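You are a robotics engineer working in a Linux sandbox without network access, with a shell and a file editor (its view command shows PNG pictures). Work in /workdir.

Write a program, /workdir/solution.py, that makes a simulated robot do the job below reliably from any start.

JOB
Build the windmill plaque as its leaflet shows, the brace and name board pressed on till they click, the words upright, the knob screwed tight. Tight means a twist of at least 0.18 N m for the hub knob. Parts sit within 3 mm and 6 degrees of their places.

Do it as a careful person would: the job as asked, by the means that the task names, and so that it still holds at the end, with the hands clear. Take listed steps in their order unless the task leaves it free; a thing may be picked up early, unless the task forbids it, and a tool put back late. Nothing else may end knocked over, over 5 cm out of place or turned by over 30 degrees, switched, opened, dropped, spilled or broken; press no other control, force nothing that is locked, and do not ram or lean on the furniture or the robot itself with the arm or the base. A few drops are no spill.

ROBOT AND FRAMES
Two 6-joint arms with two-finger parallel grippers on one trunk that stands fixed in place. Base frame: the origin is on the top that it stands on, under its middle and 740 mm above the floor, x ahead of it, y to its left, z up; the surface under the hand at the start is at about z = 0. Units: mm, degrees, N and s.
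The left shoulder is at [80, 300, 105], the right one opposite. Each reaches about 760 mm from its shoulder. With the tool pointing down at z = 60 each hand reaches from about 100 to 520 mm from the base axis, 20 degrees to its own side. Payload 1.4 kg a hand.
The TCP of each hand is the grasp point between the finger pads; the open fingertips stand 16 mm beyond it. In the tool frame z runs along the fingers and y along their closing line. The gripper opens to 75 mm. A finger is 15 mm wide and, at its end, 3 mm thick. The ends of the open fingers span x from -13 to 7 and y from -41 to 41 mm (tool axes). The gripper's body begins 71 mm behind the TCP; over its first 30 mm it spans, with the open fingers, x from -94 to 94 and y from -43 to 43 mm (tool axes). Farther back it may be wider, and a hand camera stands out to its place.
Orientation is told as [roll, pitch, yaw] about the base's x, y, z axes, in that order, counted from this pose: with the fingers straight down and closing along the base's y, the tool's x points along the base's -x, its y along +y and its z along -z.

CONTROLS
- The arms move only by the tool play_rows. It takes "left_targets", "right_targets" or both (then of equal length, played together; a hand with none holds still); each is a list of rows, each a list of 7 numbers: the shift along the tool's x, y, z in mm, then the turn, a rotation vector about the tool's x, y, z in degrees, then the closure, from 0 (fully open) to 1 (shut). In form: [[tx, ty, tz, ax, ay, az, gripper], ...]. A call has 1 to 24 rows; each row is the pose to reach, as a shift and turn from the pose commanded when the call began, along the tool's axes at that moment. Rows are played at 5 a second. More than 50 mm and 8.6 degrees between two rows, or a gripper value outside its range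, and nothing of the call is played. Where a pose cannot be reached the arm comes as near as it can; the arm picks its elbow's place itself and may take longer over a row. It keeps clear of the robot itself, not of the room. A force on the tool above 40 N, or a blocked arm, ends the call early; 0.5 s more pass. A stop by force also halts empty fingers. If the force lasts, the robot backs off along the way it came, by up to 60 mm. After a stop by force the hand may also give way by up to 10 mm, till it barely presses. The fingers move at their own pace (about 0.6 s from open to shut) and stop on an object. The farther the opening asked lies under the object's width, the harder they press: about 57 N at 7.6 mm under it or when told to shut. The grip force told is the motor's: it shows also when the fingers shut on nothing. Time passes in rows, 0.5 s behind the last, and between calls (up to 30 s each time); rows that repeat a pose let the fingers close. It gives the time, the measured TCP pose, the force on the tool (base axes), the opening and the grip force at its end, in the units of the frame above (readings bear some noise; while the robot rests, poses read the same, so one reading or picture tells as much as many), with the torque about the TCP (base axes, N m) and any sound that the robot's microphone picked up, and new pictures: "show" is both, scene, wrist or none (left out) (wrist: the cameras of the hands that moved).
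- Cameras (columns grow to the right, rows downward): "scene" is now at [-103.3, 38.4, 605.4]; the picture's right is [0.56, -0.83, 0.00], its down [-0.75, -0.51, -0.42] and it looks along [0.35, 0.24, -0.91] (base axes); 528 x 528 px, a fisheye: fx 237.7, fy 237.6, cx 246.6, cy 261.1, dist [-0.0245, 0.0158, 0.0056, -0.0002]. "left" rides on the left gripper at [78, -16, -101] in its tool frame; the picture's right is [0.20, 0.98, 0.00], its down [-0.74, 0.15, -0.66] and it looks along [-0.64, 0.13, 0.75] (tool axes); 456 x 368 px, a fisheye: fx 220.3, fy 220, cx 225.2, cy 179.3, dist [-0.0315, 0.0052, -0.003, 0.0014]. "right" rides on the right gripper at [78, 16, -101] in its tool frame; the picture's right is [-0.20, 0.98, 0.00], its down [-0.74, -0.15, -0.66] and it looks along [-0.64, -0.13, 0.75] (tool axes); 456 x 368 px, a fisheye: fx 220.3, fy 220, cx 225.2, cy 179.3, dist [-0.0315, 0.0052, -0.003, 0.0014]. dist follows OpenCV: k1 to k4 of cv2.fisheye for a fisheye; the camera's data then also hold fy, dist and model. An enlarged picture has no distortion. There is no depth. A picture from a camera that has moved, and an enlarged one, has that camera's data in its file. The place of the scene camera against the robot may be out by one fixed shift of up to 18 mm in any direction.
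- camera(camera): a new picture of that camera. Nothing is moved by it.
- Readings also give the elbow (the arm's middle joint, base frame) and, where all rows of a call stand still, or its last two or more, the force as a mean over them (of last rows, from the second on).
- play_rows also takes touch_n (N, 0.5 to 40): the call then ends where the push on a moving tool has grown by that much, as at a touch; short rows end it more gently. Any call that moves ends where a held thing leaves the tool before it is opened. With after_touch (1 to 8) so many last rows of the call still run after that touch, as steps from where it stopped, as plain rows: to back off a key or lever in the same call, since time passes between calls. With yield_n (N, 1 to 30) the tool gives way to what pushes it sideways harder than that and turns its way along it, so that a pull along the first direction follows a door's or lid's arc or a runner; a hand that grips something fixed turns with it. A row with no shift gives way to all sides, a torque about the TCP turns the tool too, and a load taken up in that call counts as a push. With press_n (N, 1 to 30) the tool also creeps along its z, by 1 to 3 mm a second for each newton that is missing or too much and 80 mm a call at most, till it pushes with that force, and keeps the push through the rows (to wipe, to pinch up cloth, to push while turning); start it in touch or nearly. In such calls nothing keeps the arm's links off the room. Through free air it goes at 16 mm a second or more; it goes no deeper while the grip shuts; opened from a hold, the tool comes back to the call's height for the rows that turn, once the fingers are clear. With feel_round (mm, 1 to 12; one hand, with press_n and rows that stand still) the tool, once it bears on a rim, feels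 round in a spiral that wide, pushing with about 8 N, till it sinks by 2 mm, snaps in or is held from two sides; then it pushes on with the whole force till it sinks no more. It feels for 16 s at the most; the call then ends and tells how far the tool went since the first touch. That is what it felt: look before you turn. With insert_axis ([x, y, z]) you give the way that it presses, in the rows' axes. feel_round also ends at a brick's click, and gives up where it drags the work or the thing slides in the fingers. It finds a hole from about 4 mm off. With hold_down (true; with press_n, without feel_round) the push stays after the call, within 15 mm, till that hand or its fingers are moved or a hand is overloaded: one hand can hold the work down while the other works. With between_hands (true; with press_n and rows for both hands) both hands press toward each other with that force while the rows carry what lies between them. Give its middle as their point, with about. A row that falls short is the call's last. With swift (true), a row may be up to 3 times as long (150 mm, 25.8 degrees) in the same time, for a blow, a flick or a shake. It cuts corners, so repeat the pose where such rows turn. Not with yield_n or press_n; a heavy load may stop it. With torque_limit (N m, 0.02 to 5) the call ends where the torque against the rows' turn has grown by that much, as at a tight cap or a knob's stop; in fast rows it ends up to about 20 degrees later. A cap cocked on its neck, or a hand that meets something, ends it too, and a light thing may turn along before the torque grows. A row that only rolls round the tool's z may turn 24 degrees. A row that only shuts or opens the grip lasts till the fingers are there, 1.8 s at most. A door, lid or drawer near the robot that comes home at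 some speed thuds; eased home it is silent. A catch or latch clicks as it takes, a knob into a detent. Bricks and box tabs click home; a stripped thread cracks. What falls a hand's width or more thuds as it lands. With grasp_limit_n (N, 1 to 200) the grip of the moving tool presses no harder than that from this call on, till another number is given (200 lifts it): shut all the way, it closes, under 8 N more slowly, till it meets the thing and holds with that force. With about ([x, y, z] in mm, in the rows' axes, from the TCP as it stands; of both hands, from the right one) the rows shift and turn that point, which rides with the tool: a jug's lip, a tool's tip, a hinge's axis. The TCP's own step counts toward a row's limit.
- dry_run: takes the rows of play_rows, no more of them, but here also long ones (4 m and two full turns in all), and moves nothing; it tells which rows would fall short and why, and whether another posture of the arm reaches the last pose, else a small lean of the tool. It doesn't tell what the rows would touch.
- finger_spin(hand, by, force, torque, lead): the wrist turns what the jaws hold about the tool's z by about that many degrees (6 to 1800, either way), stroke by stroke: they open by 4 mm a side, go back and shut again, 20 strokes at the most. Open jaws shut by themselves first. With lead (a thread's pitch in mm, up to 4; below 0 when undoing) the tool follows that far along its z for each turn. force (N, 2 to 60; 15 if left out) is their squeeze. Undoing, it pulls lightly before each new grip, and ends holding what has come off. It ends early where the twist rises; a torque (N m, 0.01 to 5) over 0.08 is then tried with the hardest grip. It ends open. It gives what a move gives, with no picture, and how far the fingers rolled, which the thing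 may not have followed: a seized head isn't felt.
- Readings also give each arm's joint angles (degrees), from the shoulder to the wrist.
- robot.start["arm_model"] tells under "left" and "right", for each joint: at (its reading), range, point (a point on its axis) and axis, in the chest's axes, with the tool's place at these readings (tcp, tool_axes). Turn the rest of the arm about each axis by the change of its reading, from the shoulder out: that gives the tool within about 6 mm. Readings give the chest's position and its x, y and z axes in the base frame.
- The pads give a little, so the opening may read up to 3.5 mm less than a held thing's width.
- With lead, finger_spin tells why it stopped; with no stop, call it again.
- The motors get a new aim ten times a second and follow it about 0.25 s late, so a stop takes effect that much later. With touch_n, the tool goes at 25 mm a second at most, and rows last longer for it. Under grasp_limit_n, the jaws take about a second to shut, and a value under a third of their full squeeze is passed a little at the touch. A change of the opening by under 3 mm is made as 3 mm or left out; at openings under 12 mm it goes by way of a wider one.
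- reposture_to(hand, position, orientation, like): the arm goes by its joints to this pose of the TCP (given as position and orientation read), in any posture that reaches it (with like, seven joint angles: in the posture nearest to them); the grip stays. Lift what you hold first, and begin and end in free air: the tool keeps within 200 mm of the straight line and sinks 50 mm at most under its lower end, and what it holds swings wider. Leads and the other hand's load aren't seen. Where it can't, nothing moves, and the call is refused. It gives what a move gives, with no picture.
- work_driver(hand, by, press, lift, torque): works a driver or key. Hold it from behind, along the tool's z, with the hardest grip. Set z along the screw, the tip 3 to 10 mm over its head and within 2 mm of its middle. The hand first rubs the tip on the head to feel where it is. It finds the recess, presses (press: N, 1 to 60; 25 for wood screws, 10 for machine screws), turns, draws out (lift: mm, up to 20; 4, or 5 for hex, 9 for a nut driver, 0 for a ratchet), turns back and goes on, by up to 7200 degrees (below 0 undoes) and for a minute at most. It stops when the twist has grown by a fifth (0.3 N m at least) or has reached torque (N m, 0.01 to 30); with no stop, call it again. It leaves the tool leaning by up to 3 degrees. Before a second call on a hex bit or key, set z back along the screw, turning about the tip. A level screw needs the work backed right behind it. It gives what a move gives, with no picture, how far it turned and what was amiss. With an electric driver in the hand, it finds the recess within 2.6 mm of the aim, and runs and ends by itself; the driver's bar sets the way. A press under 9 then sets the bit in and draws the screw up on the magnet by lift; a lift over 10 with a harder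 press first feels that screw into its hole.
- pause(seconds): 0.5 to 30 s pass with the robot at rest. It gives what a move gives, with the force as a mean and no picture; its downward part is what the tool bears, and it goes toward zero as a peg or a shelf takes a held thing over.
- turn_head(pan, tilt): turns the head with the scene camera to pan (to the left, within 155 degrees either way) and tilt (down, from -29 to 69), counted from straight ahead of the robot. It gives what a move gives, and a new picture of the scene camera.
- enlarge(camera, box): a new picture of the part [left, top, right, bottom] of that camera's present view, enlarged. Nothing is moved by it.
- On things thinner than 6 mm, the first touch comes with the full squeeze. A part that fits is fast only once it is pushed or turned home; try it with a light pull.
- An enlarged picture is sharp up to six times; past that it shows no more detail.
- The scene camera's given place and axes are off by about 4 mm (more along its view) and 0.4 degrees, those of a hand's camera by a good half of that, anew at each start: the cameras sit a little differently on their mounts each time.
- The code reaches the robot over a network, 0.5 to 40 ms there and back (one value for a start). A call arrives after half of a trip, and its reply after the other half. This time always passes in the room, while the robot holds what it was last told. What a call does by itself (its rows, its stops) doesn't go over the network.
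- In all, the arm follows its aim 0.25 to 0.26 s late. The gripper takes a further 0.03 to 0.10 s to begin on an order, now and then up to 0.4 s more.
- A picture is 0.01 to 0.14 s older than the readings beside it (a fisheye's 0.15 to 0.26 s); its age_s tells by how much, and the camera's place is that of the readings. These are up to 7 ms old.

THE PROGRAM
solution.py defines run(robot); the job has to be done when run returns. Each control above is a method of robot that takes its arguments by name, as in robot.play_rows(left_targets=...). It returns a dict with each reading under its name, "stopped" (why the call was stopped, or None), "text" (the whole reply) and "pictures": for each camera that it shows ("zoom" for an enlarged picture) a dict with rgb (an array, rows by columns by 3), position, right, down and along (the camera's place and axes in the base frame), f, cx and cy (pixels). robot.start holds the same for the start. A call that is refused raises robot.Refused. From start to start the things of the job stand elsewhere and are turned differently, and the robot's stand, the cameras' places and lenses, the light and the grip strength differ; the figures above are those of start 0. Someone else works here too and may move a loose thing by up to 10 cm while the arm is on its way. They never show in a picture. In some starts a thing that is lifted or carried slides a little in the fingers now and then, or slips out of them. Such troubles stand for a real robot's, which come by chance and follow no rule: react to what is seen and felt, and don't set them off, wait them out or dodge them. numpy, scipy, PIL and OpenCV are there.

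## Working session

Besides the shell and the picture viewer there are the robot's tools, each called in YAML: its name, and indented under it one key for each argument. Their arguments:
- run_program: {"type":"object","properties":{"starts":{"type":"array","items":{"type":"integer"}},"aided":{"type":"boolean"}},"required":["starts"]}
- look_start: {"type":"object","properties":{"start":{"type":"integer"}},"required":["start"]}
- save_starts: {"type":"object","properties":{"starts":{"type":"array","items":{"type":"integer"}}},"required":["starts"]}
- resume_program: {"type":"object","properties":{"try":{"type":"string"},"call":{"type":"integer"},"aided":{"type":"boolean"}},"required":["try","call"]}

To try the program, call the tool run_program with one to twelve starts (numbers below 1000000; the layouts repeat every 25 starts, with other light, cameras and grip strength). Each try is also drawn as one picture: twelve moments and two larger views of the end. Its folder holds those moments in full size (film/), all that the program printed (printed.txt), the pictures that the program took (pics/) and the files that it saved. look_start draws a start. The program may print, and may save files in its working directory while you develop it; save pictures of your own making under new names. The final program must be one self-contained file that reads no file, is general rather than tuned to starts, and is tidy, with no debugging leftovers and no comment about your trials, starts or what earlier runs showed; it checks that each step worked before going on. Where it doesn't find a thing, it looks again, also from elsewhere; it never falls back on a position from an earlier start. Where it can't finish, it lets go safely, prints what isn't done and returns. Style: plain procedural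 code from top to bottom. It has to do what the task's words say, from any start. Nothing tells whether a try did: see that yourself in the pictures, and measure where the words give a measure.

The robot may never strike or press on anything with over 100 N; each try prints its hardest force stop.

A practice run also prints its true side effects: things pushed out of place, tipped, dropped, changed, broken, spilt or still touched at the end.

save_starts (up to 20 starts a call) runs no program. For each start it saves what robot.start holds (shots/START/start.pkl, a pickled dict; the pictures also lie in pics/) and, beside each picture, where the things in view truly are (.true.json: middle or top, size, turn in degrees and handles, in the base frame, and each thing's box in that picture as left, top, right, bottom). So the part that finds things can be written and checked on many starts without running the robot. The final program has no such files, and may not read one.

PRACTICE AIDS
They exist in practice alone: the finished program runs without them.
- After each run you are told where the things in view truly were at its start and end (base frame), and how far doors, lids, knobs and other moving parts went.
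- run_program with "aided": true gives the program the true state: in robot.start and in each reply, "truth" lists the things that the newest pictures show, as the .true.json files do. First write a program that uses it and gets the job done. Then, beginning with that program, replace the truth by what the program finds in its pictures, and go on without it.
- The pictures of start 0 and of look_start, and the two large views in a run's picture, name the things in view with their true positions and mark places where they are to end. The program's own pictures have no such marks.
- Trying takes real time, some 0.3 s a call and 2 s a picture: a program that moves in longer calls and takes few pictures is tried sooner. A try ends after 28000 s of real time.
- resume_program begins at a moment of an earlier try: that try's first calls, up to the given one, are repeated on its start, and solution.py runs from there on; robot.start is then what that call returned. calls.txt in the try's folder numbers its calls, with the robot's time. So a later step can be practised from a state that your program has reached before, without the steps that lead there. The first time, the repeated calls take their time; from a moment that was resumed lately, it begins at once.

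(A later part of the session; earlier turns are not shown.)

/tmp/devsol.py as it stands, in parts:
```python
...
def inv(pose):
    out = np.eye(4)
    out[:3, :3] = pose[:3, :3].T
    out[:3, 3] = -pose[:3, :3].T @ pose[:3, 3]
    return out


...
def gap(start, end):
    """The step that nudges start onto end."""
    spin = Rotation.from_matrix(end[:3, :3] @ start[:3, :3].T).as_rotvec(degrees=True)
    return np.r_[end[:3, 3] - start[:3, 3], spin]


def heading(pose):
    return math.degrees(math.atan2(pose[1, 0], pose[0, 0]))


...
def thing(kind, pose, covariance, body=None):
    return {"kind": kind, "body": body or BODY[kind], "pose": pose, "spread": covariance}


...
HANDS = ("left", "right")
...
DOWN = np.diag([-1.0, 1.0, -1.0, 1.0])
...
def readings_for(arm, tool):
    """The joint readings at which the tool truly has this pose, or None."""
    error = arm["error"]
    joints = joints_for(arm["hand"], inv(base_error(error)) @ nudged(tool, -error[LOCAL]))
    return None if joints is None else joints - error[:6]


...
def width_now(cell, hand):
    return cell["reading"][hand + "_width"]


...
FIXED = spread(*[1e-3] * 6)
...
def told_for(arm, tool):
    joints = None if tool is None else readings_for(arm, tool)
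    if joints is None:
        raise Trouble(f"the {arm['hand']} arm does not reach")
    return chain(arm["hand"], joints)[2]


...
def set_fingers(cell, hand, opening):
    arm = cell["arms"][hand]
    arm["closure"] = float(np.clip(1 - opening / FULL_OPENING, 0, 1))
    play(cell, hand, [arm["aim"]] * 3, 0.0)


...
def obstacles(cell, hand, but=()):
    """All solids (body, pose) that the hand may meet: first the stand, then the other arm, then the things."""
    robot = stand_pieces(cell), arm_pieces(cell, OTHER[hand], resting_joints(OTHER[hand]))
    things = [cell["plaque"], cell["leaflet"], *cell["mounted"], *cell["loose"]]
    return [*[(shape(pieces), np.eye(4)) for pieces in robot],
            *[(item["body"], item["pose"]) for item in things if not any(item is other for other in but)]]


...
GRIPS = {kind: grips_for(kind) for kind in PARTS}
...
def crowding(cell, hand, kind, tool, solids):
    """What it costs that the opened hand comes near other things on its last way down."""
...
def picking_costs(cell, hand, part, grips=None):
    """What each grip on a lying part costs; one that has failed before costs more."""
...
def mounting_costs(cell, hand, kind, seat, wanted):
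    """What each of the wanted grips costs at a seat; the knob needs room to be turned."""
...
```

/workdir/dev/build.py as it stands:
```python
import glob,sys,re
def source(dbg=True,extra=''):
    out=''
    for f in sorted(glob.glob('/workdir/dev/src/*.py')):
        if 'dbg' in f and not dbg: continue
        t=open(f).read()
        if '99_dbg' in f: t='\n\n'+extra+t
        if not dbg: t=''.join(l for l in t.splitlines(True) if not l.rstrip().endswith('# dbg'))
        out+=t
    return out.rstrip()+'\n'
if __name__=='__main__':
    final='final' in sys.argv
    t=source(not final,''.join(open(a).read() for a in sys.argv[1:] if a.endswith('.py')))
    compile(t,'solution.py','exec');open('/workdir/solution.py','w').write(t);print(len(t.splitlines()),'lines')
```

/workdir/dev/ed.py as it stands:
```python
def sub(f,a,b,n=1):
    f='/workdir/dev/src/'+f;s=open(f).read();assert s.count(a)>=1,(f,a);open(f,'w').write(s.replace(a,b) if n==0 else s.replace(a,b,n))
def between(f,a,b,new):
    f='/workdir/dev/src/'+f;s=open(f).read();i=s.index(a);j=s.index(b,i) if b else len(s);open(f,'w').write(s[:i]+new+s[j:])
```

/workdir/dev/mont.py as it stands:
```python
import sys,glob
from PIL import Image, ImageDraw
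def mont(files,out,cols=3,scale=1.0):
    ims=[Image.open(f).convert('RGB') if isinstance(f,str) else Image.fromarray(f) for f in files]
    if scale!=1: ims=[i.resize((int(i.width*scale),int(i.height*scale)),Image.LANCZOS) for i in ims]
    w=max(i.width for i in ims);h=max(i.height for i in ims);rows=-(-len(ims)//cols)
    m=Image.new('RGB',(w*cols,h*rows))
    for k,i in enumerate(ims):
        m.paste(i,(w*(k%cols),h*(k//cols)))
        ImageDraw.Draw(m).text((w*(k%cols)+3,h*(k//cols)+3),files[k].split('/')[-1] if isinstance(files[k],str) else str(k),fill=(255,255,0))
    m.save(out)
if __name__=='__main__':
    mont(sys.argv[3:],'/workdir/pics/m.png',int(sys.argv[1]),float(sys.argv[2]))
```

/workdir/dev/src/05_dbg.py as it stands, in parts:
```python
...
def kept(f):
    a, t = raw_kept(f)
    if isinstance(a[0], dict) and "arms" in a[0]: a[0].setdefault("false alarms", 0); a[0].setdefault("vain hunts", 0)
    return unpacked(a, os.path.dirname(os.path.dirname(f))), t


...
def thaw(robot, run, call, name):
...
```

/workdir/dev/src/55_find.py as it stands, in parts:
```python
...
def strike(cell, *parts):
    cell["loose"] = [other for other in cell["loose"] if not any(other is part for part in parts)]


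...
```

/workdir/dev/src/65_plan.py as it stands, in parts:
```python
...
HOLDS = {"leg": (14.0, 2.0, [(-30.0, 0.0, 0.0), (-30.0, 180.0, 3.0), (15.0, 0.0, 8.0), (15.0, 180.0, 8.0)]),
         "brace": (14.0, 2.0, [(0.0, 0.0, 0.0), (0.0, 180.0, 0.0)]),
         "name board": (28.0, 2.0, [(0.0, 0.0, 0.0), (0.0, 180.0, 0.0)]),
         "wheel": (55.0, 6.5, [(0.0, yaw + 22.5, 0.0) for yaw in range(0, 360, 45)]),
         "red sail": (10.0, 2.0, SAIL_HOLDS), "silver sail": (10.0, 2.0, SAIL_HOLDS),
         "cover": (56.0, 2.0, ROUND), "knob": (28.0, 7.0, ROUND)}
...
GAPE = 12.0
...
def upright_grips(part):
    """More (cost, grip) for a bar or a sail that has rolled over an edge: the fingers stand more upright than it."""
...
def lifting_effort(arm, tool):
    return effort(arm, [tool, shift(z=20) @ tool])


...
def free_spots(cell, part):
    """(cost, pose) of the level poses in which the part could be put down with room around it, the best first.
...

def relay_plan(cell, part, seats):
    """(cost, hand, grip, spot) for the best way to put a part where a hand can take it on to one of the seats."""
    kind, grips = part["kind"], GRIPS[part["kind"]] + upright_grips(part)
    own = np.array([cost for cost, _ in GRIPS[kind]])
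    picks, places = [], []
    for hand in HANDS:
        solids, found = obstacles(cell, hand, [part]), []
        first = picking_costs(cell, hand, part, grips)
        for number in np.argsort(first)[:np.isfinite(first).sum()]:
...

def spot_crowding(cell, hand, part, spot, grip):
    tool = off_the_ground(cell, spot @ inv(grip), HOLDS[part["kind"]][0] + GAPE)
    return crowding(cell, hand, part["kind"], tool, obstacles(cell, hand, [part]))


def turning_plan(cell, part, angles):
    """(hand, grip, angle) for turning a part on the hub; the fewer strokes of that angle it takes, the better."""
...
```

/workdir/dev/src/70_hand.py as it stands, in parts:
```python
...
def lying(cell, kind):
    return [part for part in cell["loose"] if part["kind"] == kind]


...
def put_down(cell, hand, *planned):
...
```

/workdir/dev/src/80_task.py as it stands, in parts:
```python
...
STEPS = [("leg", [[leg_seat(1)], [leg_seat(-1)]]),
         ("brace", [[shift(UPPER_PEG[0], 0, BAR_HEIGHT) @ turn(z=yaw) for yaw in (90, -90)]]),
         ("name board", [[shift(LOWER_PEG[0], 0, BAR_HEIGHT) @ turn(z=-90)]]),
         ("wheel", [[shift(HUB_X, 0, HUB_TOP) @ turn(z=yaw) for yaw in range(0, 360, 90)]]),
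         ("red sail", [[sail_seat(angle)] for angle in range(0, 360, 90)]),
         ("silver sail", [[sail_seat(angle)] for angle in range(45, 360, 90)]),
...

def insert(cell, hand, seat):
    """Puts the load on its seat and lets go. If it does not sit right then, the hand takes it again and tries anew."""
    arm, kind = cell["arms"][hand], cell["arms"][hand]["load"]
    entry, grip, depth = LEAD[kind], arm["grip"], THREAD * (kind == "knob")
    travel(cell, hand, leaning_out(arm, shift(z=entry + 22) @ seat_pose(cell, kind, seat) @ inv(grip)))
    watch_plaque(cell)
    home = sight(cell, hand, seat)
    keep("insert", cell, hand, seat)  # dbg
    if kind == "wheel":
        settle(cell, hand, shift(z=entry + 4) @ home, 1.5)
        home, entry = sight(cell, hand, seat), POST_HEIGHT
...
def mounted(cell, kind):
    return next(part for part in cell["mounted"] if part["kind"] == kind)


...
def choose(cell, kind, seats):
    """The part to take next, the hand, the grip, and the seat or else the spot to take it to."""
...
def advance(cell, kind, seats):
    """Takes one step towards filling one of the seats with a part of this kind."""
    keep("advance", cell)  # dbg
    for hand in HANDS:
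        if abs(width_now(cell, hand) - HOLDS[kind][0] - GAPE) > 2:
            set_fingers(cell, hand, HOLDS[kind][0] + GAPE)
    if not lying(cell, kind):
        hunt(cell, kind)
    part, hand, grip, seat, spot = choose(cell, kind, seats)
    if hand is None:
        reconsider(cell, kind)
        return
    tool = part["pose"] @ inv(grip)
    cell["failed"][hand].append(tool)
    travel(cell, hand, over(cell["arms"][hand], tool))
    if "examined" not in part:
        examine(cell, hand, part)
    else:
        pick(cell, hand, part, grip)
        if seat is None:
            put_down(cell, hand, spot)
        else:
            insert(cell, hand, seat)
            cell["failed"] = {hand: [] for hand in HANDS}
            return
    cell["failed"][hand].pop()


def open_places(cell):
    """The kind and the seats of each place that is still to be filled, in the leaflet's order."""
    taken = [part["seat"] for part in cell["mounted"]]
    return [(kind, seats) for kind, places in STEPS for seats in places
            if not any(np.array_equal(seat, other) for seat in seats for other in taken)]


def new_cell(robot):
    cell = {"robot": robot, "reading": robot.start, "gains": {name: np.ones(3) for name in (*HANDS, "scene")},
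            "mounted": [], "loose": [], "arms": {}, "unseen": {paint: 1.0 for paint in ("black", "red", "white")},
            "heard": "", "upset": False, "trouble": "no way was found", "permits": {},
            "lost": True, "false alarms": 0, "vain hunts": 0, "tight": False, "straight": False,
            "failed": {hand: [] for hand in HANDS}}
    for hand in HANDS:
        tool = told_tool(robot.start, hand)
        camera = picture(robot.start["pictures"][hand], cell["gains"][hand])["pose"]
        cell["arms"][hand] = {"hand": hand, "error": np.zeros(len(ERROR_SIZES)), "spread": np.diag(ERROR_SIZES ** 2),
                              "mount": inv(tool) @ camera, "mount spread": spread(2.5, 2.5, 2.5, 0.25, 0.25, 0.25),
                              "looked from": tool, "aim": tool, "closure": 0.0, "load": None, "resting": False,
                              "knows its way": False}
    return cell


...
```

run_program:
  starts: [24,44,48,27]

```text
start 24: the program ran to its end; ended at 492 s after 527 calls; force stops 0; side effects: none; picture: runs/040_start24/film.png
truly, at the start (base frame, mm): pallet plaque middle [290.0, 227.0, 52.0], turned -89.0 degrees; tower leg middle [378.0, 429.0, 15.0], turned 0.0 degrees; tower leg middle [378.0, 383.0, 15.0], turned 2.0 degrees; slotted wheel middle [371.0, 553.0, 17.0], turned -79.0 degrees; red windmill sail middle [35.0, 114.0, 10.0], turned -123.0 degrees; silver windmill sail middle [431.0, 28.0, 19.0], turned -84.0 degrees; red windmill sail middle [180.0, -149.0, 19.0], turned 90.0 degrees; silver windmill sail middle [259.0, 26.0, 19.0], turned -88.0 degrees; red windmill sail middle [260.0, -104.0, 19.0], turned -90.0 degrees; silver windmill sail middle [343.0, -144.0, 19.0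], turned 65.0 degrees; red windmill sail middle [345.0, 27.0, 19.0], turned -94.0 degrees; silver windmill sail middle [466.0, -179.0, 19.0], turned -25.0 degrees; white hub cover middle [150.0, 456.0, 15.0], turned 48.0 degrees; tower brace middle [253.0, 421.0, 15.0], turned -85.0 degrees; red name board middle [236.0, 566.0, 15.0], turned -92.0 degrees; hub knob middle [132.0, 547.0, 24.0], turned 63.0 degrees
truly, at the end (base frame, mm): pallet plaque middle [290.0, 227.0, 52.0], turned -89.0 degrees; tower leg middle [222.0, 194.0, 31.0], turned 16.0 degrees; tower leg middle [221.0, 257.0, 31.0], turned -15.0 degrees; slotted wheel middle [371.0, 553.0, 17.0], turned -79.0 degrees; red windmill sail middle [35.0, 114.0, 10.0], turned -123.0 degrees; silver windmill sail middle [431.0, 28.0, 19.0], turned -84.0 degrees; red windmill sail middle [180.0, -149.0, 19.0], turned 90.0 degrees; silver windmill sail middle [259.0, 26.0, 19.0], turned -88.0 degrees; red windmill sail middle [260.0, -104.0, 19.0], turned -90.0 degrees; silver windmill sail middle [343.0, -144.0, 19.0], turned 65.0 degrees; red windmill sail middle [345.0, 27.0, 19.0], turned -94.0 degrees; silver windmill sail middle [466.0, -179.0, 19.0], turned -25.0 degrees; tower brace middle [212.0, 226.0, 43.0], turned 91.0 degrees; red name board middle [183.0, 17.0, 15.0], turned 90.0 degrees; green project board middle [300.0, 227.0, 5.0], turned -89.0 degrees; windmill plaque leaflet middle [590.0, 267.0, 133.0], turned -91.0 degrees
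Not mounted: name board, wheel, red sail, red sail, red sail, red sail, silver sail, silver sail, silver sail, silver sail, cover, knob (no way was found).

start 44: the program ran to its end; ended at 1375 s after 1294 calls; force stops 0; side effects: none; picture: runs/040_start44/film.png
truly, at the start (base frame, mm): pallet plaque middle [340.0, -20.0, 52.0], turned -90.0 degrees; tower leg middle [430.0, 181.0, 15.0], turned -1.0 degrees; tower leg middle [430.0, 135.0, 15.0], turned 1.0 degrees; slotted wheel middle [484.0, 331.0, 17.0], turned 125.0 degrees; red windmill sail middle [148.0, -255.0, 10.0], turned 86.0 degrees; silver windmill sail middle [493.0, -243.0, 19.0], turned -89.0 degrees; red windmill sail middle [209.0, -382.0, 19.0], turned -68.0 degrees; silver windmill sail middle [307.0, -220.0, 19.0], turned -89.0 degrees; red windmill sail middle [309.0, -437.0, 19.0], turned -73.0 degrees; silver windmill sail middle [315.0, -323.0, 19.0], turned 172.0 degrees; red windmill sail middle [393.0, -220.0, 19.0], turned -95.0 degrees; silver windmill sail middle [513.0, -457.0, 16.0], turned 0.0 degrees; white hub cover middle [181.0, 349.0, 15.0], turned -172.0 degrees; tower brace middle [305.0, 175.0, 15.0], turned -86.0 degrees; red name board middle [71.0, 122.0, 6.0], turned -122.0 degrees; hub knob middle [167.0, 152.0, 19.0], turned -8.0 degrees
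truly, at the end (base frame, mm): pallet plaque middle [340.0, -21.0, 52.0], turned -90.0 degrees; tower leg middle [273.0, 11.0, 31.0], turned -15.0 degrees; tower leg middle [273.0, -52.0, 31.0], turned 15.0 degrees; slotted wheel middle [380.0, -21.0, 63.0], turned 91.0 degrees; red windmill sail middle [380.0, 38.0, 69.0], turned 90.0 degrees; silver windmill sail middle [424.0, -62.0, 69.0], turned -43.0 degrees; red windmill sail middle [440.0, -20.0, 69.0], turned 1.0 degrees; silver windmill sail middle [338.0, 20.0, 69.0], turned 135.0 degrees; red windmill sail middle [381.0, -81.0, 69.0], turned -89.0 degrees; silver windmill sail middle [339.0, -64.0, 69.0], turned -134.0 degrees; red windmill sail middle [321.0, -22.0, 69.0], turned -179.0 degrees; silver windmill sail middle [422.0, 21.0, 69.0], turned 45.0 degrees; white hub cover middle [380.0, -21.0, 77.0], turned 65.0 degrees; tower brace middle [262.0, -21.0, 43.0], turned -90.0 degrees; red name board middle [214.0, -20.0, 43.0], turned -91.0 degrees; hub knob middle [380.0, -21.0, 97.0], turned -29.0 degrees

start 48: the program ran to its end; ended at 1202 s after 937 calls; force stops 0; side effects: none; picture: runs/040_start48/film.png
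truly, at the start (base frame, mm): pallet plaque middle [340.0, -120.0, 52.0], turned -90.0 degrees; tower leg middle [430.0, 81.0, 15.0], turned -1.0 degrees; tower leg middle [430.0, 35.0, 15.0], turned 1.0 degrees; slotted wheel middle [492.0, 208.0, 17.0], turned -179.0 degrees; red windmill sail middle [199.0, -329.0, 19.0], turned 67.0 degrees; silver windmill sail middle [479.0, -320.0, 19.0], turned -85.0 degrees; red windmill sail middle [183.0, -481.0, 19.0], turned 72.0 degrees; silver windmill sail middle [310.0, -451.0, 19.0], turned 98.0 degrees; red windmill sail middle [387.0, -444.0, 19.0], turned -93.0 degrees; silver windmill sail middle [483.0, -428.0, 19.0], turned 142.0 degrees; red windmill sail middle [426.0, -546.0, 19.0], turned -1.0 degrees; silver windmill sail middle [389.0, -302.0, 19.0], turned 63.0 degrees; white hub cover middle [161.0, 58.0, 11.0], turned -72.0 degrees; tower brace middle [345.0, 157.0, 15.0], turned 111.0 degrees; red name board middle [183.0, 212.0, 15.0], turned -165.0 degrees; hub knob middle [258.0, 42.0, 24.0], turned -5.0 degrees
truly, at the end (base frame, mm): pallet plaque middle [340.0, -119.0, 52.0], turned -90.0 degrees; tower leg middle [272.0, -88.0, 31.0], turned -15.0 degrees; tower leg middle [272.0, -151.0, 31.0], turned 15.0 degrees; slotted wheel middle [380.0, -119.0, 63.0], turned -180.0 degrees; red windmill sail middle [379.0, -60.0, 69.0], turned 90.0 degrees; silver windmill sail middle [338.0, -78.0, 69.0], turned 135.0 degrees; red windmill sail middle [380.0, -179.0, 69.0], turned -89.0 degrees; silver windmill sail middle [338.0, -162.0, 69.0], turned -134.0 degrees; red windmill sail middle [438.0, -120.0, 69.0], turned -1.0 degrees; silver windmill sail middle [421.0, -76.0, 69.0],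 turned 46.0 degrees; red windmill sail middle [320.0, -118.0, 69.0], turned 178.0 degrees; silver windmill sail middle [422.0, -161.0, 69.0], turned -45.0 degrees; white hub cover middle [380.0, -120.0, 77.0], turned 106.0 degrees; tower brace middle [262.0, -119.0, 43.0], turned 90.0 degrees; red name board middle [214.0, -119.0, 43.0], turned -90.0 degrees; hub knob middle [380.0, -119.0, 97.0], turned -63.0 degrees

start 27: the program ran to its end; ended at 1169 s after 917 calls; force stops 0; side effects: none; picture: runs/040_start27/film.png
truly, at the start (base frame, mm): pallet plaque middle [340.0, -119.0, 52.0], turned -89.0 degrees; tower leg middle [428.0, 82.0, 15.0], turned 0.0 degrees; tower leg middle [428.0, 36.0, 15.0], turned 2.0 degrees; slotted wheel middle [465.0, 263.0, 17.0], turned -105.0 degrees; red windmill sail middle [206.0, -328.0, 19.0], turned 159.0 degrees; silver windmill sail middle [481.0, -318.0, 19.0], turned -84.0 degrees; red windmill sail middle [193.0, -448.0, 19.0], turned 86.0 degrees; silver windmill sail middle [309.0, -320.0, 19.0], turned -88.0 degrees; red windmill sail middle [320.0, -521.0, 19.0], turned 73.0 degrees; silver windmill sail middle [412.0, -430.0, 19.0], turned 82.0 degrees; red windmill sail middle [395.0, -319.0, 19.0], turned -94.0 degrees; silver windmill sail middle [517.0, -469.0, 19.0], turned 42.0 degrees; white hub cover middle [217.0, 284.0, 15.0], turned -45.0 degrees; tower brace middle [303.0, 75.0, 15.0], turned -85.0 degrees; red name board middle [204.0, 203.0, 15.0], turned -9.0 degrees; hub knob middle [220.0, 144.0, 24.0], turned 10.0 degrees
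truly, at the end (base frame, mm): pallet plaque middle [340.0, -119.0, 52.0], turned -89.0 degrees; tower leg middle [273.0, -151.0, 31.0], turned 15.0 degrees; tower leg middle [272.0, -88.0, 31.0], turned -14.0 degrees; slotted wheel middle [380.0, -118.0, 63.0], turned -179.0 degrees; red windmill sail middle [382.0, -178.0, 69.0], turned -88.0 degrees; silver windmill sail middle [336.0, -78.0, 69.0], turned 138.0 degrees; red windmill sail middle [321.0, -119.0, 69.0], turned -180.0 degrees; silver windmill sail middle [423.0, -159.0, 69.0], turned -43.0 degrees; red windmill sail middle [439.0, -118.0, 69.0], turned 0.0 degrees; silver windmill sail middle [339.0, -162.0, 69.0], turned -134.0 degrees; red windmill sail middle [378.0, -59.0, 69.0], turned 92.0 degrees; silver windmill sail middle [420.0, -75.0, 69.0], turned 47.0 degrees; white hub cover middle [381.0, -118.0, 77.0], turned -50.0 degrees; tower brace middle [262.0, -120.0, 43.0], turned -89.0 degrees; red name board middle [214.0, -120.0, 43.0], turned -90.0 degrees; hub knob middle [380.0, -118.0, 97.0], turned -50.0 degrees
```

```bash
cd /workdir; ./dev/lg 040_start24 130 527 "plan|TROUBLE|put down|picked|examined" | cut -c1-170 | head -70; grep -h TROUBLE runs/040_start{44,48,27}/log.txt
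```

```text
[158] plan name board [1.2] [242.62 579.84 8.98] left direct
[162] examined name board [243.59 579.96 9.01] 87.54 0.01 283 0.91 [-0.03 0.1 0.04 -0.03 -0.01 -0. ]
[179] plan name board [21.0, 12.1] [243.59 579.96 9.01] left relay
[183] examined name board [243.6 579.92 9.01] -92.48 0.02 295 0.89 [-0.02 0.07 0.03 -0.03 -0.01 0. ]
[187] examined name board [243.61 579.88 9. ] -92.53 0.02 315 0.85 [-0.01 0.07 0.06 -0.03 -0.01 0. ]
[188] picked name board [-0.69 0.85 0.29 -0.07 -0.15 0.23] 27.20 0.00 0.00
[190] put down name board [190. 30. 9.] 90.00 True
[219] plan name board [inf, 37.8] [190. 30. 9.] right relay
[223] examined name board [190.45 29.7 8.98] 90.23 0.01 285 0.86 [0.09 0.05 0.15 -0.02 0.03 0. ]
[232] plan name board [inf, 31.8] [190.45 29.7 8.98] right relay
[236] examined name board [190.3 29.73 8.96] 90.21 0.01 300 0.89 [0.1 -0.08 0.12 0.02 0.04 0.01]
[240] examined name board [190.25 29.73 8.96] 90.28 0.01 315 0.85 [0.06 -0.03 0.12 0.01 0.03 0. ]
[241] picked name board [0.47 0.87 1.03 -0.12 -0.07 0.1 ] 27.20 0.00 0.00
[243] put down name board [190. 30. 9.] 90.00 True
[256] plan name board [inf, 37.8] [190. 30. 9.] right relay
[259] examined name board [189.66 30.55 8.97] 90.16 0.01 283 0.89 [0.1 -0.06 0.12 0.01 0.03 0. ]
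[266] plan name board [inf, 31.8] [189.66 30.55 8.97] right relay
[270] examined name board [189.67 30.65 8.95] 90.09 0.02 297 0.87 [0.13 -0.12 0.13 0.04 0.05 0.01]
[274] examined name board [189.63 30.62 8.95] 90.09 0.01 317 0.82 [0.11 -0.11 0.13 0.04 0.05 0.01]
[275] picked name board [0.29 0.26 0.19 0.06 -0.05 0.16] 27.20 0.00 0.00
[277] put down name board [190. 30. 9.] 90.00 True
[287] plan name board [inf, 37.8] [190. 30. 9.] right relay
[290] examined name board [190.23 29.48 8.95] 90.26 0.02 282 0.87 [0.18 -0.17 0.16 0.05 0.06 0.01]
[292] plan name board [inf, 31.8] [190.23 29.48 8.95] right relay
[296] examined name board [190.15 29.41 8.95] 90.24 0.02 296 0.89 [0.13 -0.13 0.14 0.04 0.05 0.01]
[300] examined name board [189.97 29.39 8.96] 90.35 0.01 316 0.84 [0.09 -0.09 0.1 0.03 0.04 0.01]
[301] picked name board [-0.56 1.12 1.42 -0.08 -0.08 -0.12] 27.20 0.00 0.00
[303] put down name board [190. 30. 9.] 90.00 True
[313] plan name board [inf, 37.8] [190. 30. 9.] right relay
[316] examined name board [189.38 30.81 8.96] 90.03 0.01 281 0.90 [0.12 -0.1 0.13 0.03 0.04 0.01]
[320] plan name board [inf, 31.8] [189.38 30.81 8.96] right relay
[324] examined name board [189.34 30.89 8.95] 90.03 0.02 297 0.86 [0.14 -0.14 0.13 0.04 0.05 0.01]
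[328] examined name board [189.34 30.95 8.94] 90.02 0.01 317 0.84 [0.12 -0.11 0.16 0.03 0.06 0.01]
[329] picked name board [-0.39 -0.06 -0.2 0.08 -0.28 0. ] 27.20 0.00 0.00
[330] put down name board [190. 30. 9.] 90.00 True
[340] plan name board [inf, 37.8] [190. 30. 9.] right relay
[343] examined name board [189.88 30.61 8.97] 90.08 0.01 283 0.90 [0.11 -0.07 0.13 0.02 0.04 0. ]
[344] plan name board [inf, 31.8] [189.88 30.61 8.97] right relay
[348] examined name board [189.79 30.64 8.95] 90.10 0.02 298 0.87 [0.15 -0.15 0.14 0.05 0.06 0.01]
[352] examined name board [189.76 30.64 8.96] 90.09 0.01 319 0.83 [0.1 -0.09 0.11 0.03 0.05 0.01]
[353] picked name board [-0.1 0.08 0.37 0.06 -0.1 -0.07] 27.20 0.00 0.00
[354] put down name board [190. 30. 9.] 90.00 True
[362] plan name board [inf, 37.8] [190. 30. 9.] right relay
[365] examined name board [189.41 29.57 8.96] 89.89 0.02 282 0.89 [0.14 -0.14 0.14 0.04 0.05 0. ]
[368] plan name board [inf, 31.8] [189.41 29.57 8.96] right relay
[372] examined name board [189.48 29.64 8.95] 89.79 0.02 296 0.87 [0.16 -0.16 0.15 0.05 0.06 0.01]
[376] examined name board [189.25 29.53 8.96] 89.93 0.01 316 0.83 [0.08 -0.07 0.1 0.02 0.04 0.01]
[377] picked name board [-0.14 -0.41 -0.32 0. 0.15 -0.02] 27.20 0.00 0.00
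[378] put down name board [190. 30. 9.] 90.00 True
[386] plan name board [inf, 37.8] [190. 30. 9.] right relay
[389] examined name board [189.81 30.5 8.96] 90.23 0.01 282 0.89 [0.12 -0.1 0.14 0.03 0.04 0. ]
[389] plan name board [inf, 31.8] [189.81 30.5 8.96] right relay
[393] examined name board [189.81 30.57 8.95] 90.17 0.02 296 0.85 [0.14 -0.15 0.13 0.05 0.05 0.01]
[397] examined name board [189.78 30.59 8.94] 90.19 0.02 316 0.80 [0.13 -0.13 0.14 0.05 0.06 0.01]
[398] picked name board [0.51 0.47 0.75 -0.07 -0.12 0.16] 27.20 0.00 0.00
[399] put down name board [190. 30. 9.] 90.00 True
[407] plan name board [inf, 37.8] [190. 30. 9.] right relay
[410] examined name board [189.64 29.69 8.97] 90.23 0.01 284 0.90 [0.11 -0.09 0.12 0.03 0.04 0. ]
[410] plan name board [inf, 31.8] [189.64 29.69 8.97] right relay
[414] examined name board [189.68 29.78 8.94] 90.20 0.02 298 0.87 [0.14 -0.17 0.14 0.05 0.06 0.01]
[418] examined name board [189.6 29.79 8.95] 90.19 0.02 315 0.84 [0.1 -0.1 0.11 0.04 0.05 0.01]
[419] picked name board [0.05 0.68 0.64 -0.02 0.09 -0.21] 27.20 0.00 0.00
[420] put down name board [190. 30. 9.] 90.00 True
[428] plan name board [inf, 37.8] [190. 30. 9.] right relay
[431] examined name board [189.49 29.18 8.95] 90.08 0.02 285 0.88 [0.14 -0.13 0.16 0.03 0.05 0. ]
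[433] plan name board [inf, 31.8] [189.49 29.18 8.95] right relay
[437] examined name board [189.44 29.26 8.95] 90.06 0.02 299 0.89 [0.16 -0.17 0.14 0.06 0.06 0.01]
[441] examined name board [189.45 29.31 8.95] 90.06 0.01 317 0.83 [0.09 -0.08 0.12 0.03 0.04 0.01]
[442] picked name board [0.34 0.42 0.31 0.06 -0.1 -0.19] 27.20 0.00 0.00
[443] put down name board [190. 30. 9.] 90.00 True
[870] TROUBLE the right arm does not get there
[930] TROUBLE the right arm does not get there
[585] TROUBLE the right arm does not reach
[597] TROUBLE the silver sail is not where it was seen
```

View /workdir/runs/040_start24/film.png

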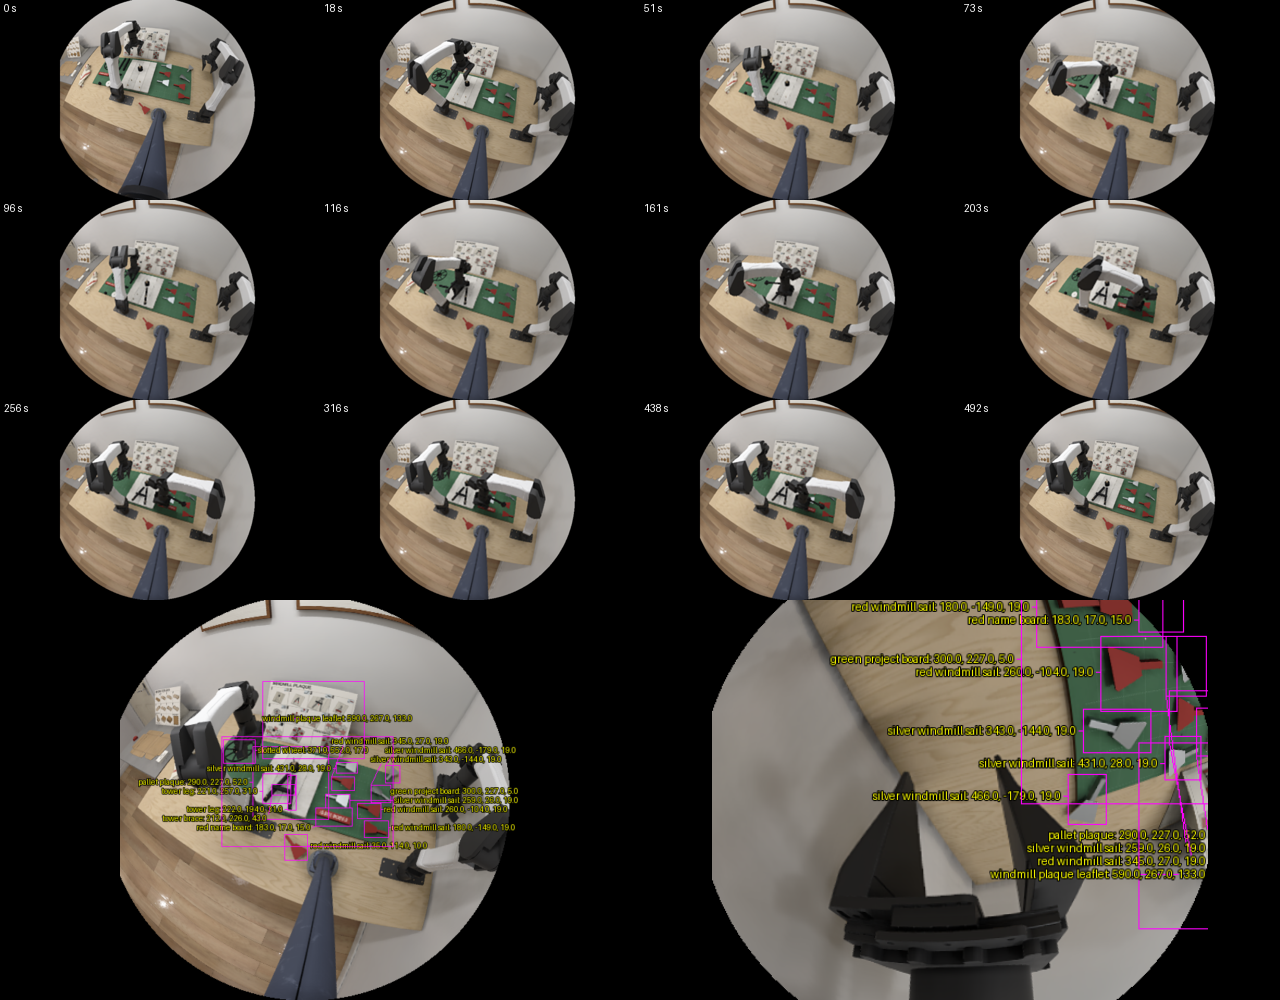

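```bash
cd /workdir; ./dev/lg 040_start24 150 232 "dry|plan" | cut -c1-200 | head -70; cat > /tmp/j.py <<'P'
import sys; sys.path.insert(0,'/workdir/dev')
from env import *
import env
f=sorted(glob.glob('/workdir/runs/040_start24/keep/*advance*'))
f=[x for x in f if int(os.path.basename(x)[:4])>=223][0];print(f)
(cell,),t=kept(f)
part=lying(cell,'name board')[0];kind='name board';seat=STEPS[2][1][0][0]
print(cell['plaque']['pose']@seat,[a['error'] for a in cell['arms'].values()])
def perm(cell,hand,tool,*a):
    arm=cell['arms'][hand];told=told_for(arm,tool)
    key = hand, round(width_now(cell, hand) / 5), *np.rint(gap(DOWN, told) / 3)
    perm.last=cell['permits'].get(key)
    return True
env.permitted=perm
for hand in HANDS:
    solids=obstacles(cell,hand,[part])
    own=np.array([c for c,_ in GRIPS[kind]])
    m=mounting_costs(cell,hand,kind,seat,own<1e9);p=picking_costs(cell,hand,part)
    for n in np.argsort(own+m)[:16]:
        if not np.isfinite(m[n]): break
        tool=cell['plaque']['pose']@seat@inv(GRIPS[kind][n][1]);perm.last='-'
        c=crowding(cell,hand,kind,tool,solids);l=perm.last;perm.last='-'
        c2=crowding(cell,hand,kind,part['pose']@inv(GRIPS[kind][n][1]),solids) if np.isfinite(p[n]) else None
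        print(hand,n,round(own[n],1),round(m[n],1),round(c,1),l,'| pick',round(p[n],1),c2,perm.last,tool[:3,2],readings_for(cell['arms'][hand],tool))
P
cd dev; python3 /tmp/j.py; cat env.py
```

```text
[157] dry left [242.56 577.93 26.98] every row is in reach
[158] dry left [170.55 240.59 55. ] every row is in reach
[158] plan name board [1.2] [242.62 579.84 8.98] left direct
[163] dry left [243.66 581.42 28.38] every row is in reach
[164] dry left [170.56 240.16 56.38] left hand would fall short: row 5, 6 (row 5: the arm would meet the robot's body; short by 41.0 mm and 0.0 degrees; no clear posture reaches the last
[165] dry left [243.51 578.06 27.01] every row is in reach
[166] dry left [170.59 236.79 55. ] left hand would fall short: row 5, 6 (row 5: the arm would meet the robot's body; short by 25.0 mm and 0.0 degrees; no clear posture reaches the last
[167] dry left [243.8 584.72 29. ] every row is in reach
[168] dry left [170.52 243.46 56.99] left hand would fall short: row 5, 6 (row 5: the arm would meet the robot's body; short by 49.0 mm and 0.0 degrees; no clear posture reaches the last
[169] dry left [241.71 581.48 30.95] every row is in reach
[170] dry left [168.61 240.11 58.94] left hand would fall short: row 4, 5, 6 (row 4: the arm would meet the robot's body; short by 6.0 mm and 0.0 degrees; no clear posture reaches the las
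[171] dry left [245.61 581.31 30.95] every row is in reach
[172] dry left [172.51 240.15 58.94] left hand would fall short: row 5, 6 (row 5: the arm would meet the robot's body; short by 12.0 mm and 0.0 degrees; no clear posture reaches the last
[173] dry left [245.46 577.97 29.57] every row is in reach
[174] dry left [172.54 236.81 57.56] every row is in reach
[175] dry left [243.37 574.78 27.59] every row is in reach
[176] dry left [243.24 571.72 27.45] every row is in reach
[177] dry left [243.16 569.88 26.96] every row is in reach
[178] dry left [190. 31.9 27. ] every row is in reach
[179] dry left [190. 28.53 28.38] every row is in reach
[179] plan name board [21.0, 12.1] [243.59 579.96 9.01] left relay
[190] dry left [190. 32.55 27.29] every row is in reach
[200] dry left [170.55 240.58 56.38] left hand would fall short: row 5, 6 (row 5: the arm would meet the robot's body; short by 43.0 mm and 0.0 degrees; no clear posture reaches the last
[201] dry left [190. 31.9 27. ] every row is in reach
[202] dry left [170.59 237.21 55. ] left hand would fall short: row 5, 6 (row 5: the arm would meet the robot's body; short by 28.0 mm and 0.0 degrees; no clear posture reaches the last
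[203] dry left [190. 25.23 28.99] every row is in reach
[204] dry left [191.95 28.56 30.94] every row is in reach
[205] dry left [188.05 28.56 30.94] every row is in reach
[206] dry left [172.5 240.57 58.94] left hand would fall short: row 5, 6 (row 5: the arm would meet the robot's body; short by 20.0 mm and 0.0 degrees; no clear posture reaches the last
[207] dry left [188.05 31.9 29.56] every row is in reach
[208] dry left [172.54 237.23 57.56] left hand would fall short: row 5, 6 (row 5: the arm would meet the robot's body; short by 9.0 mm and 1.0 degrees; no clear posture reaches the last p
[209] dry left [188.05 25.28 31.56] every row is in reach
[210] dry left [172.47 243.85 59.56] left hand would fall short: row 5, 6 (row 5: the arm would meet the robot's body; short by 22.0 mm and 0.0 degrees; no clear posture reaches the last
[211] dry left [190. 35.19 27.59] every row is in reach
[212] dry left [190. 38.24 27.45] every row is in reach
[213] dry left [190. 40.09 26.95] every row is in reach
[214] dry right [190. 28.1 27. ] every row is in reach
[215] dry right [190. 31.47 28.38] every row is in reach
[216] dry right [190. 24.81 27.59] every row is in reach
[217] dry right [190. 21.76 27.45] every row is in reach
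[218] dry right [190. 19.91 26.95] every row is in reach
[219] dry right [188.05 28.1 29.56] every row is in reach
[219] plan name board [inf, 37.8] [190. 30. 9.] right relay
[224] dry left [170.69 239.46 56.38] left hand would fall short: row 5, 6 (row 5: the arm would meet the robot's body; short by 40.0 mm and 0.0 degrees; no clear posture reaches the last
[225] dry left [192.4 28.26 30.92] every row is in reach
[226] dry right [190.46 27.79 26.98] every row is in reach
[227] dry right [190.44 31.16 28.36] every row is in reach
[228] dry right [190.47 24.51 27.57] every row is in reach
[229] dry right [190.48 21.45 27.43] every row is in reach
[230] dry right [190.49 19.6 26.93] every row is in reach
[231] dry right [188.51 27.79 29.54] every row is in reach
[232] dry right [190. 28.1 27. ] every row is in reach
[232] plan name board [inf, 31.8] [190.45 29.7 8.98] right relay
/workdir/runs/040_start24/keep/0223_0081_advance.pkl
[[  0.01   1.     0.   170.7 ]
 [ -1.     0.01   0.   237.99]
 [  0.     0.     1.    37.  ]
 [  0.     0.     0.     1.  ]] [array([ 0.21, -0.09,  0.1 , -0.77,  0.41,  0.84,  4.43, 13.55, -0.87, -0.13, -0.33, -0.  ,  0.67, -0.97, -0.03, -0.11, -0.  ]), array([ 0.09,  0.83,  0.03,  1.8 ,  0.59, -1.65, 14.01, 11.14,  0.16, -0.02, -0.01,  0.12,  0.14, -0.04,  0.03, -0.07, -0.06])]
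left 0 0.0 0.7 0.0 None | pick inf None - [ 0.  0. -1.] [ 47.47 -23.53 138.79  65.91  89.38 -42.6 ]
left 2 2.4 0.6 0.0 None | pick inf None - [-0.    0.21 -0.98] [ 54.93 -12.22 134.24  69.07  96.05 -34.6 ]
left 3 2.4 0.9 0.0 None | pick inf None - [ 0.   -0.21 -0.98] [ 36.37 -33.38 142.36  64.91  79.92 -53.07]
left 4 2.4 1.5 0.0 None | pick 2.7 0.0 True [ 0.   -0.21 -0.98] [ -1.44 -38.04 147.97  71.4   77.76  88.49]
left 1 0.0 9.8 0.0 False | pick 0.4 0.0 True [ 0.  0. -1.] [ 17.69 -36.65 144.89  72.98  89.61 107.63]
left 6 9.6 0.6 0.0 None | pick inf None - [-0.    0.41 -0.91] [ 59.91  -0.42 129.55  73.19 100.8  -28.1 ]
left 7 9.6 1.1 0.0 None | pick inf None - [ 0.   -0.41 -0.91] [ 20.72 -39.5  145.2   66.26  67.35 -67.51]
left 8 9.6 1.2 0.0 False | pick inf None - [ 0.   -0.41 -0.91] [-18.82 -32.34 150.29  71.01  67.13  69.58]
left 12 17.1 1.0 0.0 None | pick inf None - [ 0.01 -0.53 -0.85] [-27.85 -25.18 151.36  70.72  61.77  58.19]
left 11 17.1 1.3 0.0 None | pick inf None - [ 0.01 -0.53 -0.85] [  8.23 -40.03 146.58  69.08  58.13 -80.26]
left 10 17.1 2.6 0.0 None | pick inf None - [-0.01  0.53 -0.85] [ 62.28   7.46 126.44  76.29 103.21 -24.32]
left 15 21.0 0.6 0.0 None | pick inf None - [ 0.12  0.   -0.99] [ 53.94 -28.67 141.21  64.55  95.04 -36.31]
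left 14 21.0 0.8 0.0 None | pick inf None - [-0.12 -0.   -0.99] [ 42.07 -17.94 135.14  69.13  84.66 -48.22]
left 19 23.4 0.5 0.0 None | pick inf None - [ 0.12  0.21 -0.97] [ 60.79 -16.11 136.59  67.87 101.14 -29.3 ]
left 18 23.4 0.7 0.0 None | pick inf None - [-0.12  0.21 -0.97] [ 49.7   -8.03 130.84  72.06  91.5  -39.43]
left 21 23.4 0.8 0.0 None | pick inf None - [ 0.12 -0.21 -0.97] [ 43.02 -40.31 144.89  63.23  85.71 -45.83]
right 9 9.6 0.3 inf - | pick inf None - [-0.    0.41 -0.91] [78.71 48.16 51.37 54.28 84.56 -9.14]
right 13 17.1 0.1 0.0 None | pick inf None - [-0.01  0.53 -0.85] [78.09 38.31 70.81 36.84 82.79 -8.91]
right 28 30.6 0.1 inf - | pick inf None - [ 0.12  0.4  -0.91] [81.23 46.47 54.19 51.94 92.49 -6.82]
right 29 30.6 1.8 inf - | pick inf None - [-0.13  0.4  -0.91] [ 76.26  51.18  45.38  59.08  76.77 -11.66]
right 36 38.1 0.1 0.0 None | pick inf None - [ 0.12  0.53 -0.84] [80.74 37.03 72.77 34.92 91.1  -6.6 ]
right 37 38.1 0.2 0.0 None | pick inf None - [-0.13  0.52 -0.84] [ 75.53  40.37  66.74  40.74  74.64 -11.43]
import sys,pickle,time,glob,os,copy
sys.path.insert(0,'/workdir/dev')
import build
open('/tmp/devsol.py','w').write(build.source())
exec(compile(build.source(),'/tmp/devsol.py','exec'))
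from mont import mont
np.set_printoptions(suppress=True,precision=2,linewidth=170)
def overlay(pic,items,up=1,blockers=(),gam=1):
    im=cv2.resize(np.clip(255*(pic['rgb']/255)**gam,0,255).astype(np.uint8),None,fx=up,fy=up,interpolation=cv2.INTER_CUBIC)
    for it in items:
        body,pose=(it['body'],it['pose']) if isinstance(it,dict) else it[:2]
        o=outline(pic,body,pose,blockers,spacing=3/up)
        for u,v in (o['pixels']+.5)*up-.5: im[min(int(round(v)),im.shape[0]-1),min(int(round(u)),im.shape[1]-1)]=(255,255,0) if not(isinstance(it,dict) and it.get('rides')) else (0,255,255)
    return im
def paintpic(pic):
    p=pic['paints'];im=np.zeros(pic['rgb'].shape)+[200,160,90]
    for k,c in dict(green=[0,140,0],red=[255,0,0],black=[0,0,0],white=[255,255,255]).items(): im+=p[k][...,None]*(np.array(c)-[200,160,90])
    return np.clip(im,0,255).astype(np.uint8)
def repic(p,gains=None):
    q={k:p[k] for k in('focal','centre','dist','pose')};q['rgb']=p['rgb'].astype(np.float32);q['paints']=paints(q['rgb'],np.ones(3) if gains is None else gains);return q
```

```bash
cd /workdir; cat > /tmp/e.py <<'P'
import sys; sys.path.insert(0,'/workdir/dev')
from ed import *
between('65_plan.py','def relay_plan(cell, part, seats):','def spot_crowding','''def uncrowded(cell, hand, part, costs, grips, poses):
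    """(cost, hand, grip) for the cheapest few grips that leave the hand room, each with the part at its pose."""
    solids, found = obstacles(cell, hand, [part]), []
    for number in np.argsort(costs)[:np.isfinite(costs).sum()]:
        grip = grips[number][1]
        cost = costs[number] + crowding(cell, hand, part["kind"], poses[number] @ inv(grip), solids)
        found += [(cost, hand, grip)] * math.isfinite(cost)
        if len(found) == 6:
            break
    return found


def relay_plan(cell, part, seats):
    """(cost, hand, grip, spot) for the best way to put a part where a hand can take it on to one of the seats.

    A spot that has not helped before costs more.
    """
    kind, grips = part["kind"], GRIPS[part["kind"]] + upright_grips(part)
    own = np.array([cost for cost, _ in GRIPS[kind]])
    picks, places = [], []
    for hand in HANDS:
        picks += uncrowded(cell, hand, part, picking_costs(cell, hand, part, grips), grips, [part["pose"]] * len(grips))
        costs = own + np.array([mounting_costs(cell, hand, kind, seat, own < 40) for seat in seats])
        poses = [cell["plaque"]["pose"] @ seats[number] for number in costs.argmin(axis=0)]
        places += uncrowded(cell, hand, part, costs.min(axis=0), grips, poses)
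    picks, places = (sorted(entries, key=lambda entry: entry[0])[:9] for entries in (picks, places))
    best = math.inf, None, None, None
    for spot_cost, pose in free_spots(cell, part) if picks and places else ():
        if spot_cost + picks[0][0] + places[0][0] + 3 >= best[0]:
            break
        chosen = [min(((cost + lifting_effort(cell["arms"][hand], pose @ inv(grip)), hand, grip)
                       for cost, hand, grip in entries), key=lambda entry: entry[0]) for entries in (picks, places)]
        cost = spot_cost + chosen[0][0] + chosen[1][0]
        cost += 10 * sum(np.linalg.norm(gap(used, pose)) < 70 for used in cell["relays"])
        for _, hand, grip in chosen:
            if cost < best[0]:
                cost += spot_crowding(cell, hand, part, pose, grip)
        if cost < best[0]:
            best = cost, chosen[0][1], chosen[0][2], pose
    return best


''')
sub('80_task.py','''            put_down(cell, hand, spot)
''','''            cell["relays"].append(spot)
            put_down(cell, hand, spot)
''')
sub('80_task.py','''            insert(cell, hand, seat)
            cell["failed"] = {hand: [] for hand in HANDS}
''','''            insert(cell, hand, seat)
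            cell["failed"], cell["relays"] = {hand: [] for hand in HANDS}, []
''')
sub('80_task.py','''            "failed": {hand: [] for hand in HANDS}}
''','''            "failed": {hand: [] for hand in HANDS}, "relays": []}
''')
sub('05_dbg.py','''a[0].setdefault("vain hunts", 0)''','''a[0].setdefault("vain hunts", 0); a[0].setdefault("relays", [])''')
P
python3 /tmp/e.py
cat > dev/x/plan.py <<'P'
def run(robot):
    cell, = thaw(robot, "040_start24", 162, "advance")
    for _ in range(40):
        places = open_places(cell)
        if not places: break
        kind = places[0][0]; seats = [x for k, ss in places if k == kind for x in ss]
        for h in HANDS:
            if abs(width_now(cell, h) - HOLDS[kind][0] - GAPE) > 2: set_fingers(cell, h, HOLDS[kind][0] + GAPE)
        if not lying(cell, kind):
            print("missing", kind); cell["mounted"].append({**thing(kind, cell["plaque"]["pose"] @ seats[0], FIXED), "seat": seats[0], "sits": seats[0]}); continue
        t = time.time(); part, hand, grip, seat, spot = choose(cell, kind, seats)
        print(kind, part["pose"][:3, 3].round(), hand, "direct" if seat is not None else spot if spot is None else (spot[:3, 3], heading(spot)), round(time.time() - t))
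        if hand is None: seat = seats[0]
        if seat is None:
            cell["relays"].append(spot); part.update(pose=spot, relayed=True)
        else:
            cell["relays"] = []; strike(cell, part); cell["mounted"].append({**thing(kind, cell["plaque"]["pose"] @ seat, FIXED), "seat": seat, "sits": seat})
    for k, a in (("knob", range(-30, -151, -20)), ("cover", [20])): print(k, turning_plan(cell, mounted(cell, k), a)[::2])
P
ls runs/040_start24/keep | grep advance | sed -n 5,10p; python3 dev/build.py dev/x/plan.py; ./dev/lg 040_start44 850 872 "short|TROUBLE|plan|try|off seat|picked|examined" | cut -c1-170;./dev/lg 040_start44 915 932 "short|TROUBLE|plan|try|off seat|picked|examined" | cut -c1-170; for r in 48 27; do ./dev/lg 040_start$r 575 586 "short|TROUBLE|plan|try|off seat|picked|examined" | cut -c1-170; done
```

```text
0113_0048_advance.pkl
0119_0052_advance.pkl
0154_0066_advance.pkl
0162_0070_advance.pkl
0199_0077_advance.pkl
0223_0081_advance.pkl
2520 lines
[852] examined silver sail [475.21 -261.69 8.99] -88.73 0.00 189 0.88 [-0.03 0.02 0.05 -0. -0.01 0. ]
[853] picked silver sail [-0.76 0.7 -0.02 -0.23 -0.13 0.27] 9.20 0.12 0.00
[858] off seat [1.25 -2.05 31.6 2.8 -5.8 -0.87]
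[859] short right [2] 3 w 2 (row 2: joint 4 at its end (1 is at the shoulder); short by 4.0 mm and 3.0 degrees)
[860] short right [1] 1 w 1 (row 1: joint 4 at its end (1 is at the shoulder); short by 6.0 mm and 3.0 degrees)
[862] off seat [-1.87 -2.22 21.65 1.53 -2.59 -0.57]
[863] short right [1] 2 w 1 (row 1: joint 4 at its end (1 is at the shoulder); short by 6.0 mm and 3.0 degrees)
[864] short right [1] 1 w 1 (row 1: joint 4 at its end (1 is at the shoulder); short by 3.0 mm and 2.0 degrees)
[865] short right [1] 2 w 1 (row 1: joint 4 at its end (1 is at the shoulder); short by 5.0 mm and 2.0 degrees)
[866] short right [1] 1 w 1 (row 1: joint 4 at its end (1 is at the shoulder); short by 4.0 mm and 2.0 degrees)
[867] short right [1] 2 w 1 (row 1: joint 4 at its end (1 is at the shoulder); short by 5.0 mm and 2.0 degrees)
[868] short right [1] 1 w 1 (row 1: joint 4 at its end (1 is at the shoulder); short by 4.0 mm and 2.0 degrees)
[869] short right [1] 2 w 1 (row 1: joint 4 at its end (1 is at the shoulder); short by 4.0 mm and 2.0 degrees)
[870] short right [1] 1 w 1 (row 1: joint 4 at its end (1 is at the shoulder); short by 5.0 mm and 2.0 degrees)
[870] TROUBLE the right arm does not get there
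[918] off seat [-2.75 0.24 34.37 2.87 -5.35 -0.18]
[919] short right [3] 4 w 3 (row 3: joint 4 at its end (1 is at the shoulder); short by 7.0 mm and 3.0 degrees)
[920] short right [1] 1 w 1 (row 1: joint 4 at its end (1 is at the shoulder); short by 7.0 mm and 3.0 degrees)
[922] off seat [-2.8 -0.51 20.72 1.65 -2.62 0.14]
[923] short right [1] 2 w 1 (row 1: joint 4 at its end (1 is at the shoulder); short by 6.0 mm and 3.0 degrees)
[924] short right [1] 1 w 1 (row 1: joint 4 at its end (1 is at the shoulder); short by 5.0 mm and 3.0 degrees)
[925] short right [1] 2 w 1 (row 1: joint 4 at its end (1 is at the shoulder); short by 4.0 mm and 2.0 degrees)
[926] short right [1] 1 w 1 (row 1: joint 4 at its end (1 is at the shoulder); short by 4.0 mm and 2.0 degrees)
[927] short right [1] 2 w 1 (row 1: joint 4 at its end (1 is at the shoulder); short by 4.0 mm and 2.0 degrees)
[928] short right [1] 1 w 1 (row 1: joint 4 at its end (1 is at the shoulder); short by 5.0 mm and 2.0 degrees)
[929] short right [1] 2 w 1 (row 1: joint 4 at its end (1 is at the shoulder); short by 5.0 mm and 2.0 degrees)
[930] short right [1] 1 w 1 (row 1: joint 4 at its end (1 is at the shoulder); short by 4.0 mm and 2.0 degrees)
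[930] TROUBLE the right arm does not get there
[584] plan silver sail [35.8, inf, 36.7, 26.8] [488.28 -432.02 9. ] right relay
[575] plan silver sail [10.7] [522.24 -461.46 8.92] right direct
[578] examined silver sail [527.81 -459.22 3.49] 41.37 2.96 178 0.76 [0.03 0.02 0.02 -0. 0.01 -0. ]
[580] plan silver sail [42.2, 53.2] [527.81 -459.22 3.49] right direct
[584] examined silver sail [522.22 -461.53 8.99] 41.54 0.00 177 0.85 [-0.02 0.01 0.04 -0.01 -0. -0. ]
[585] TROUBLE the right arm does not reach
```

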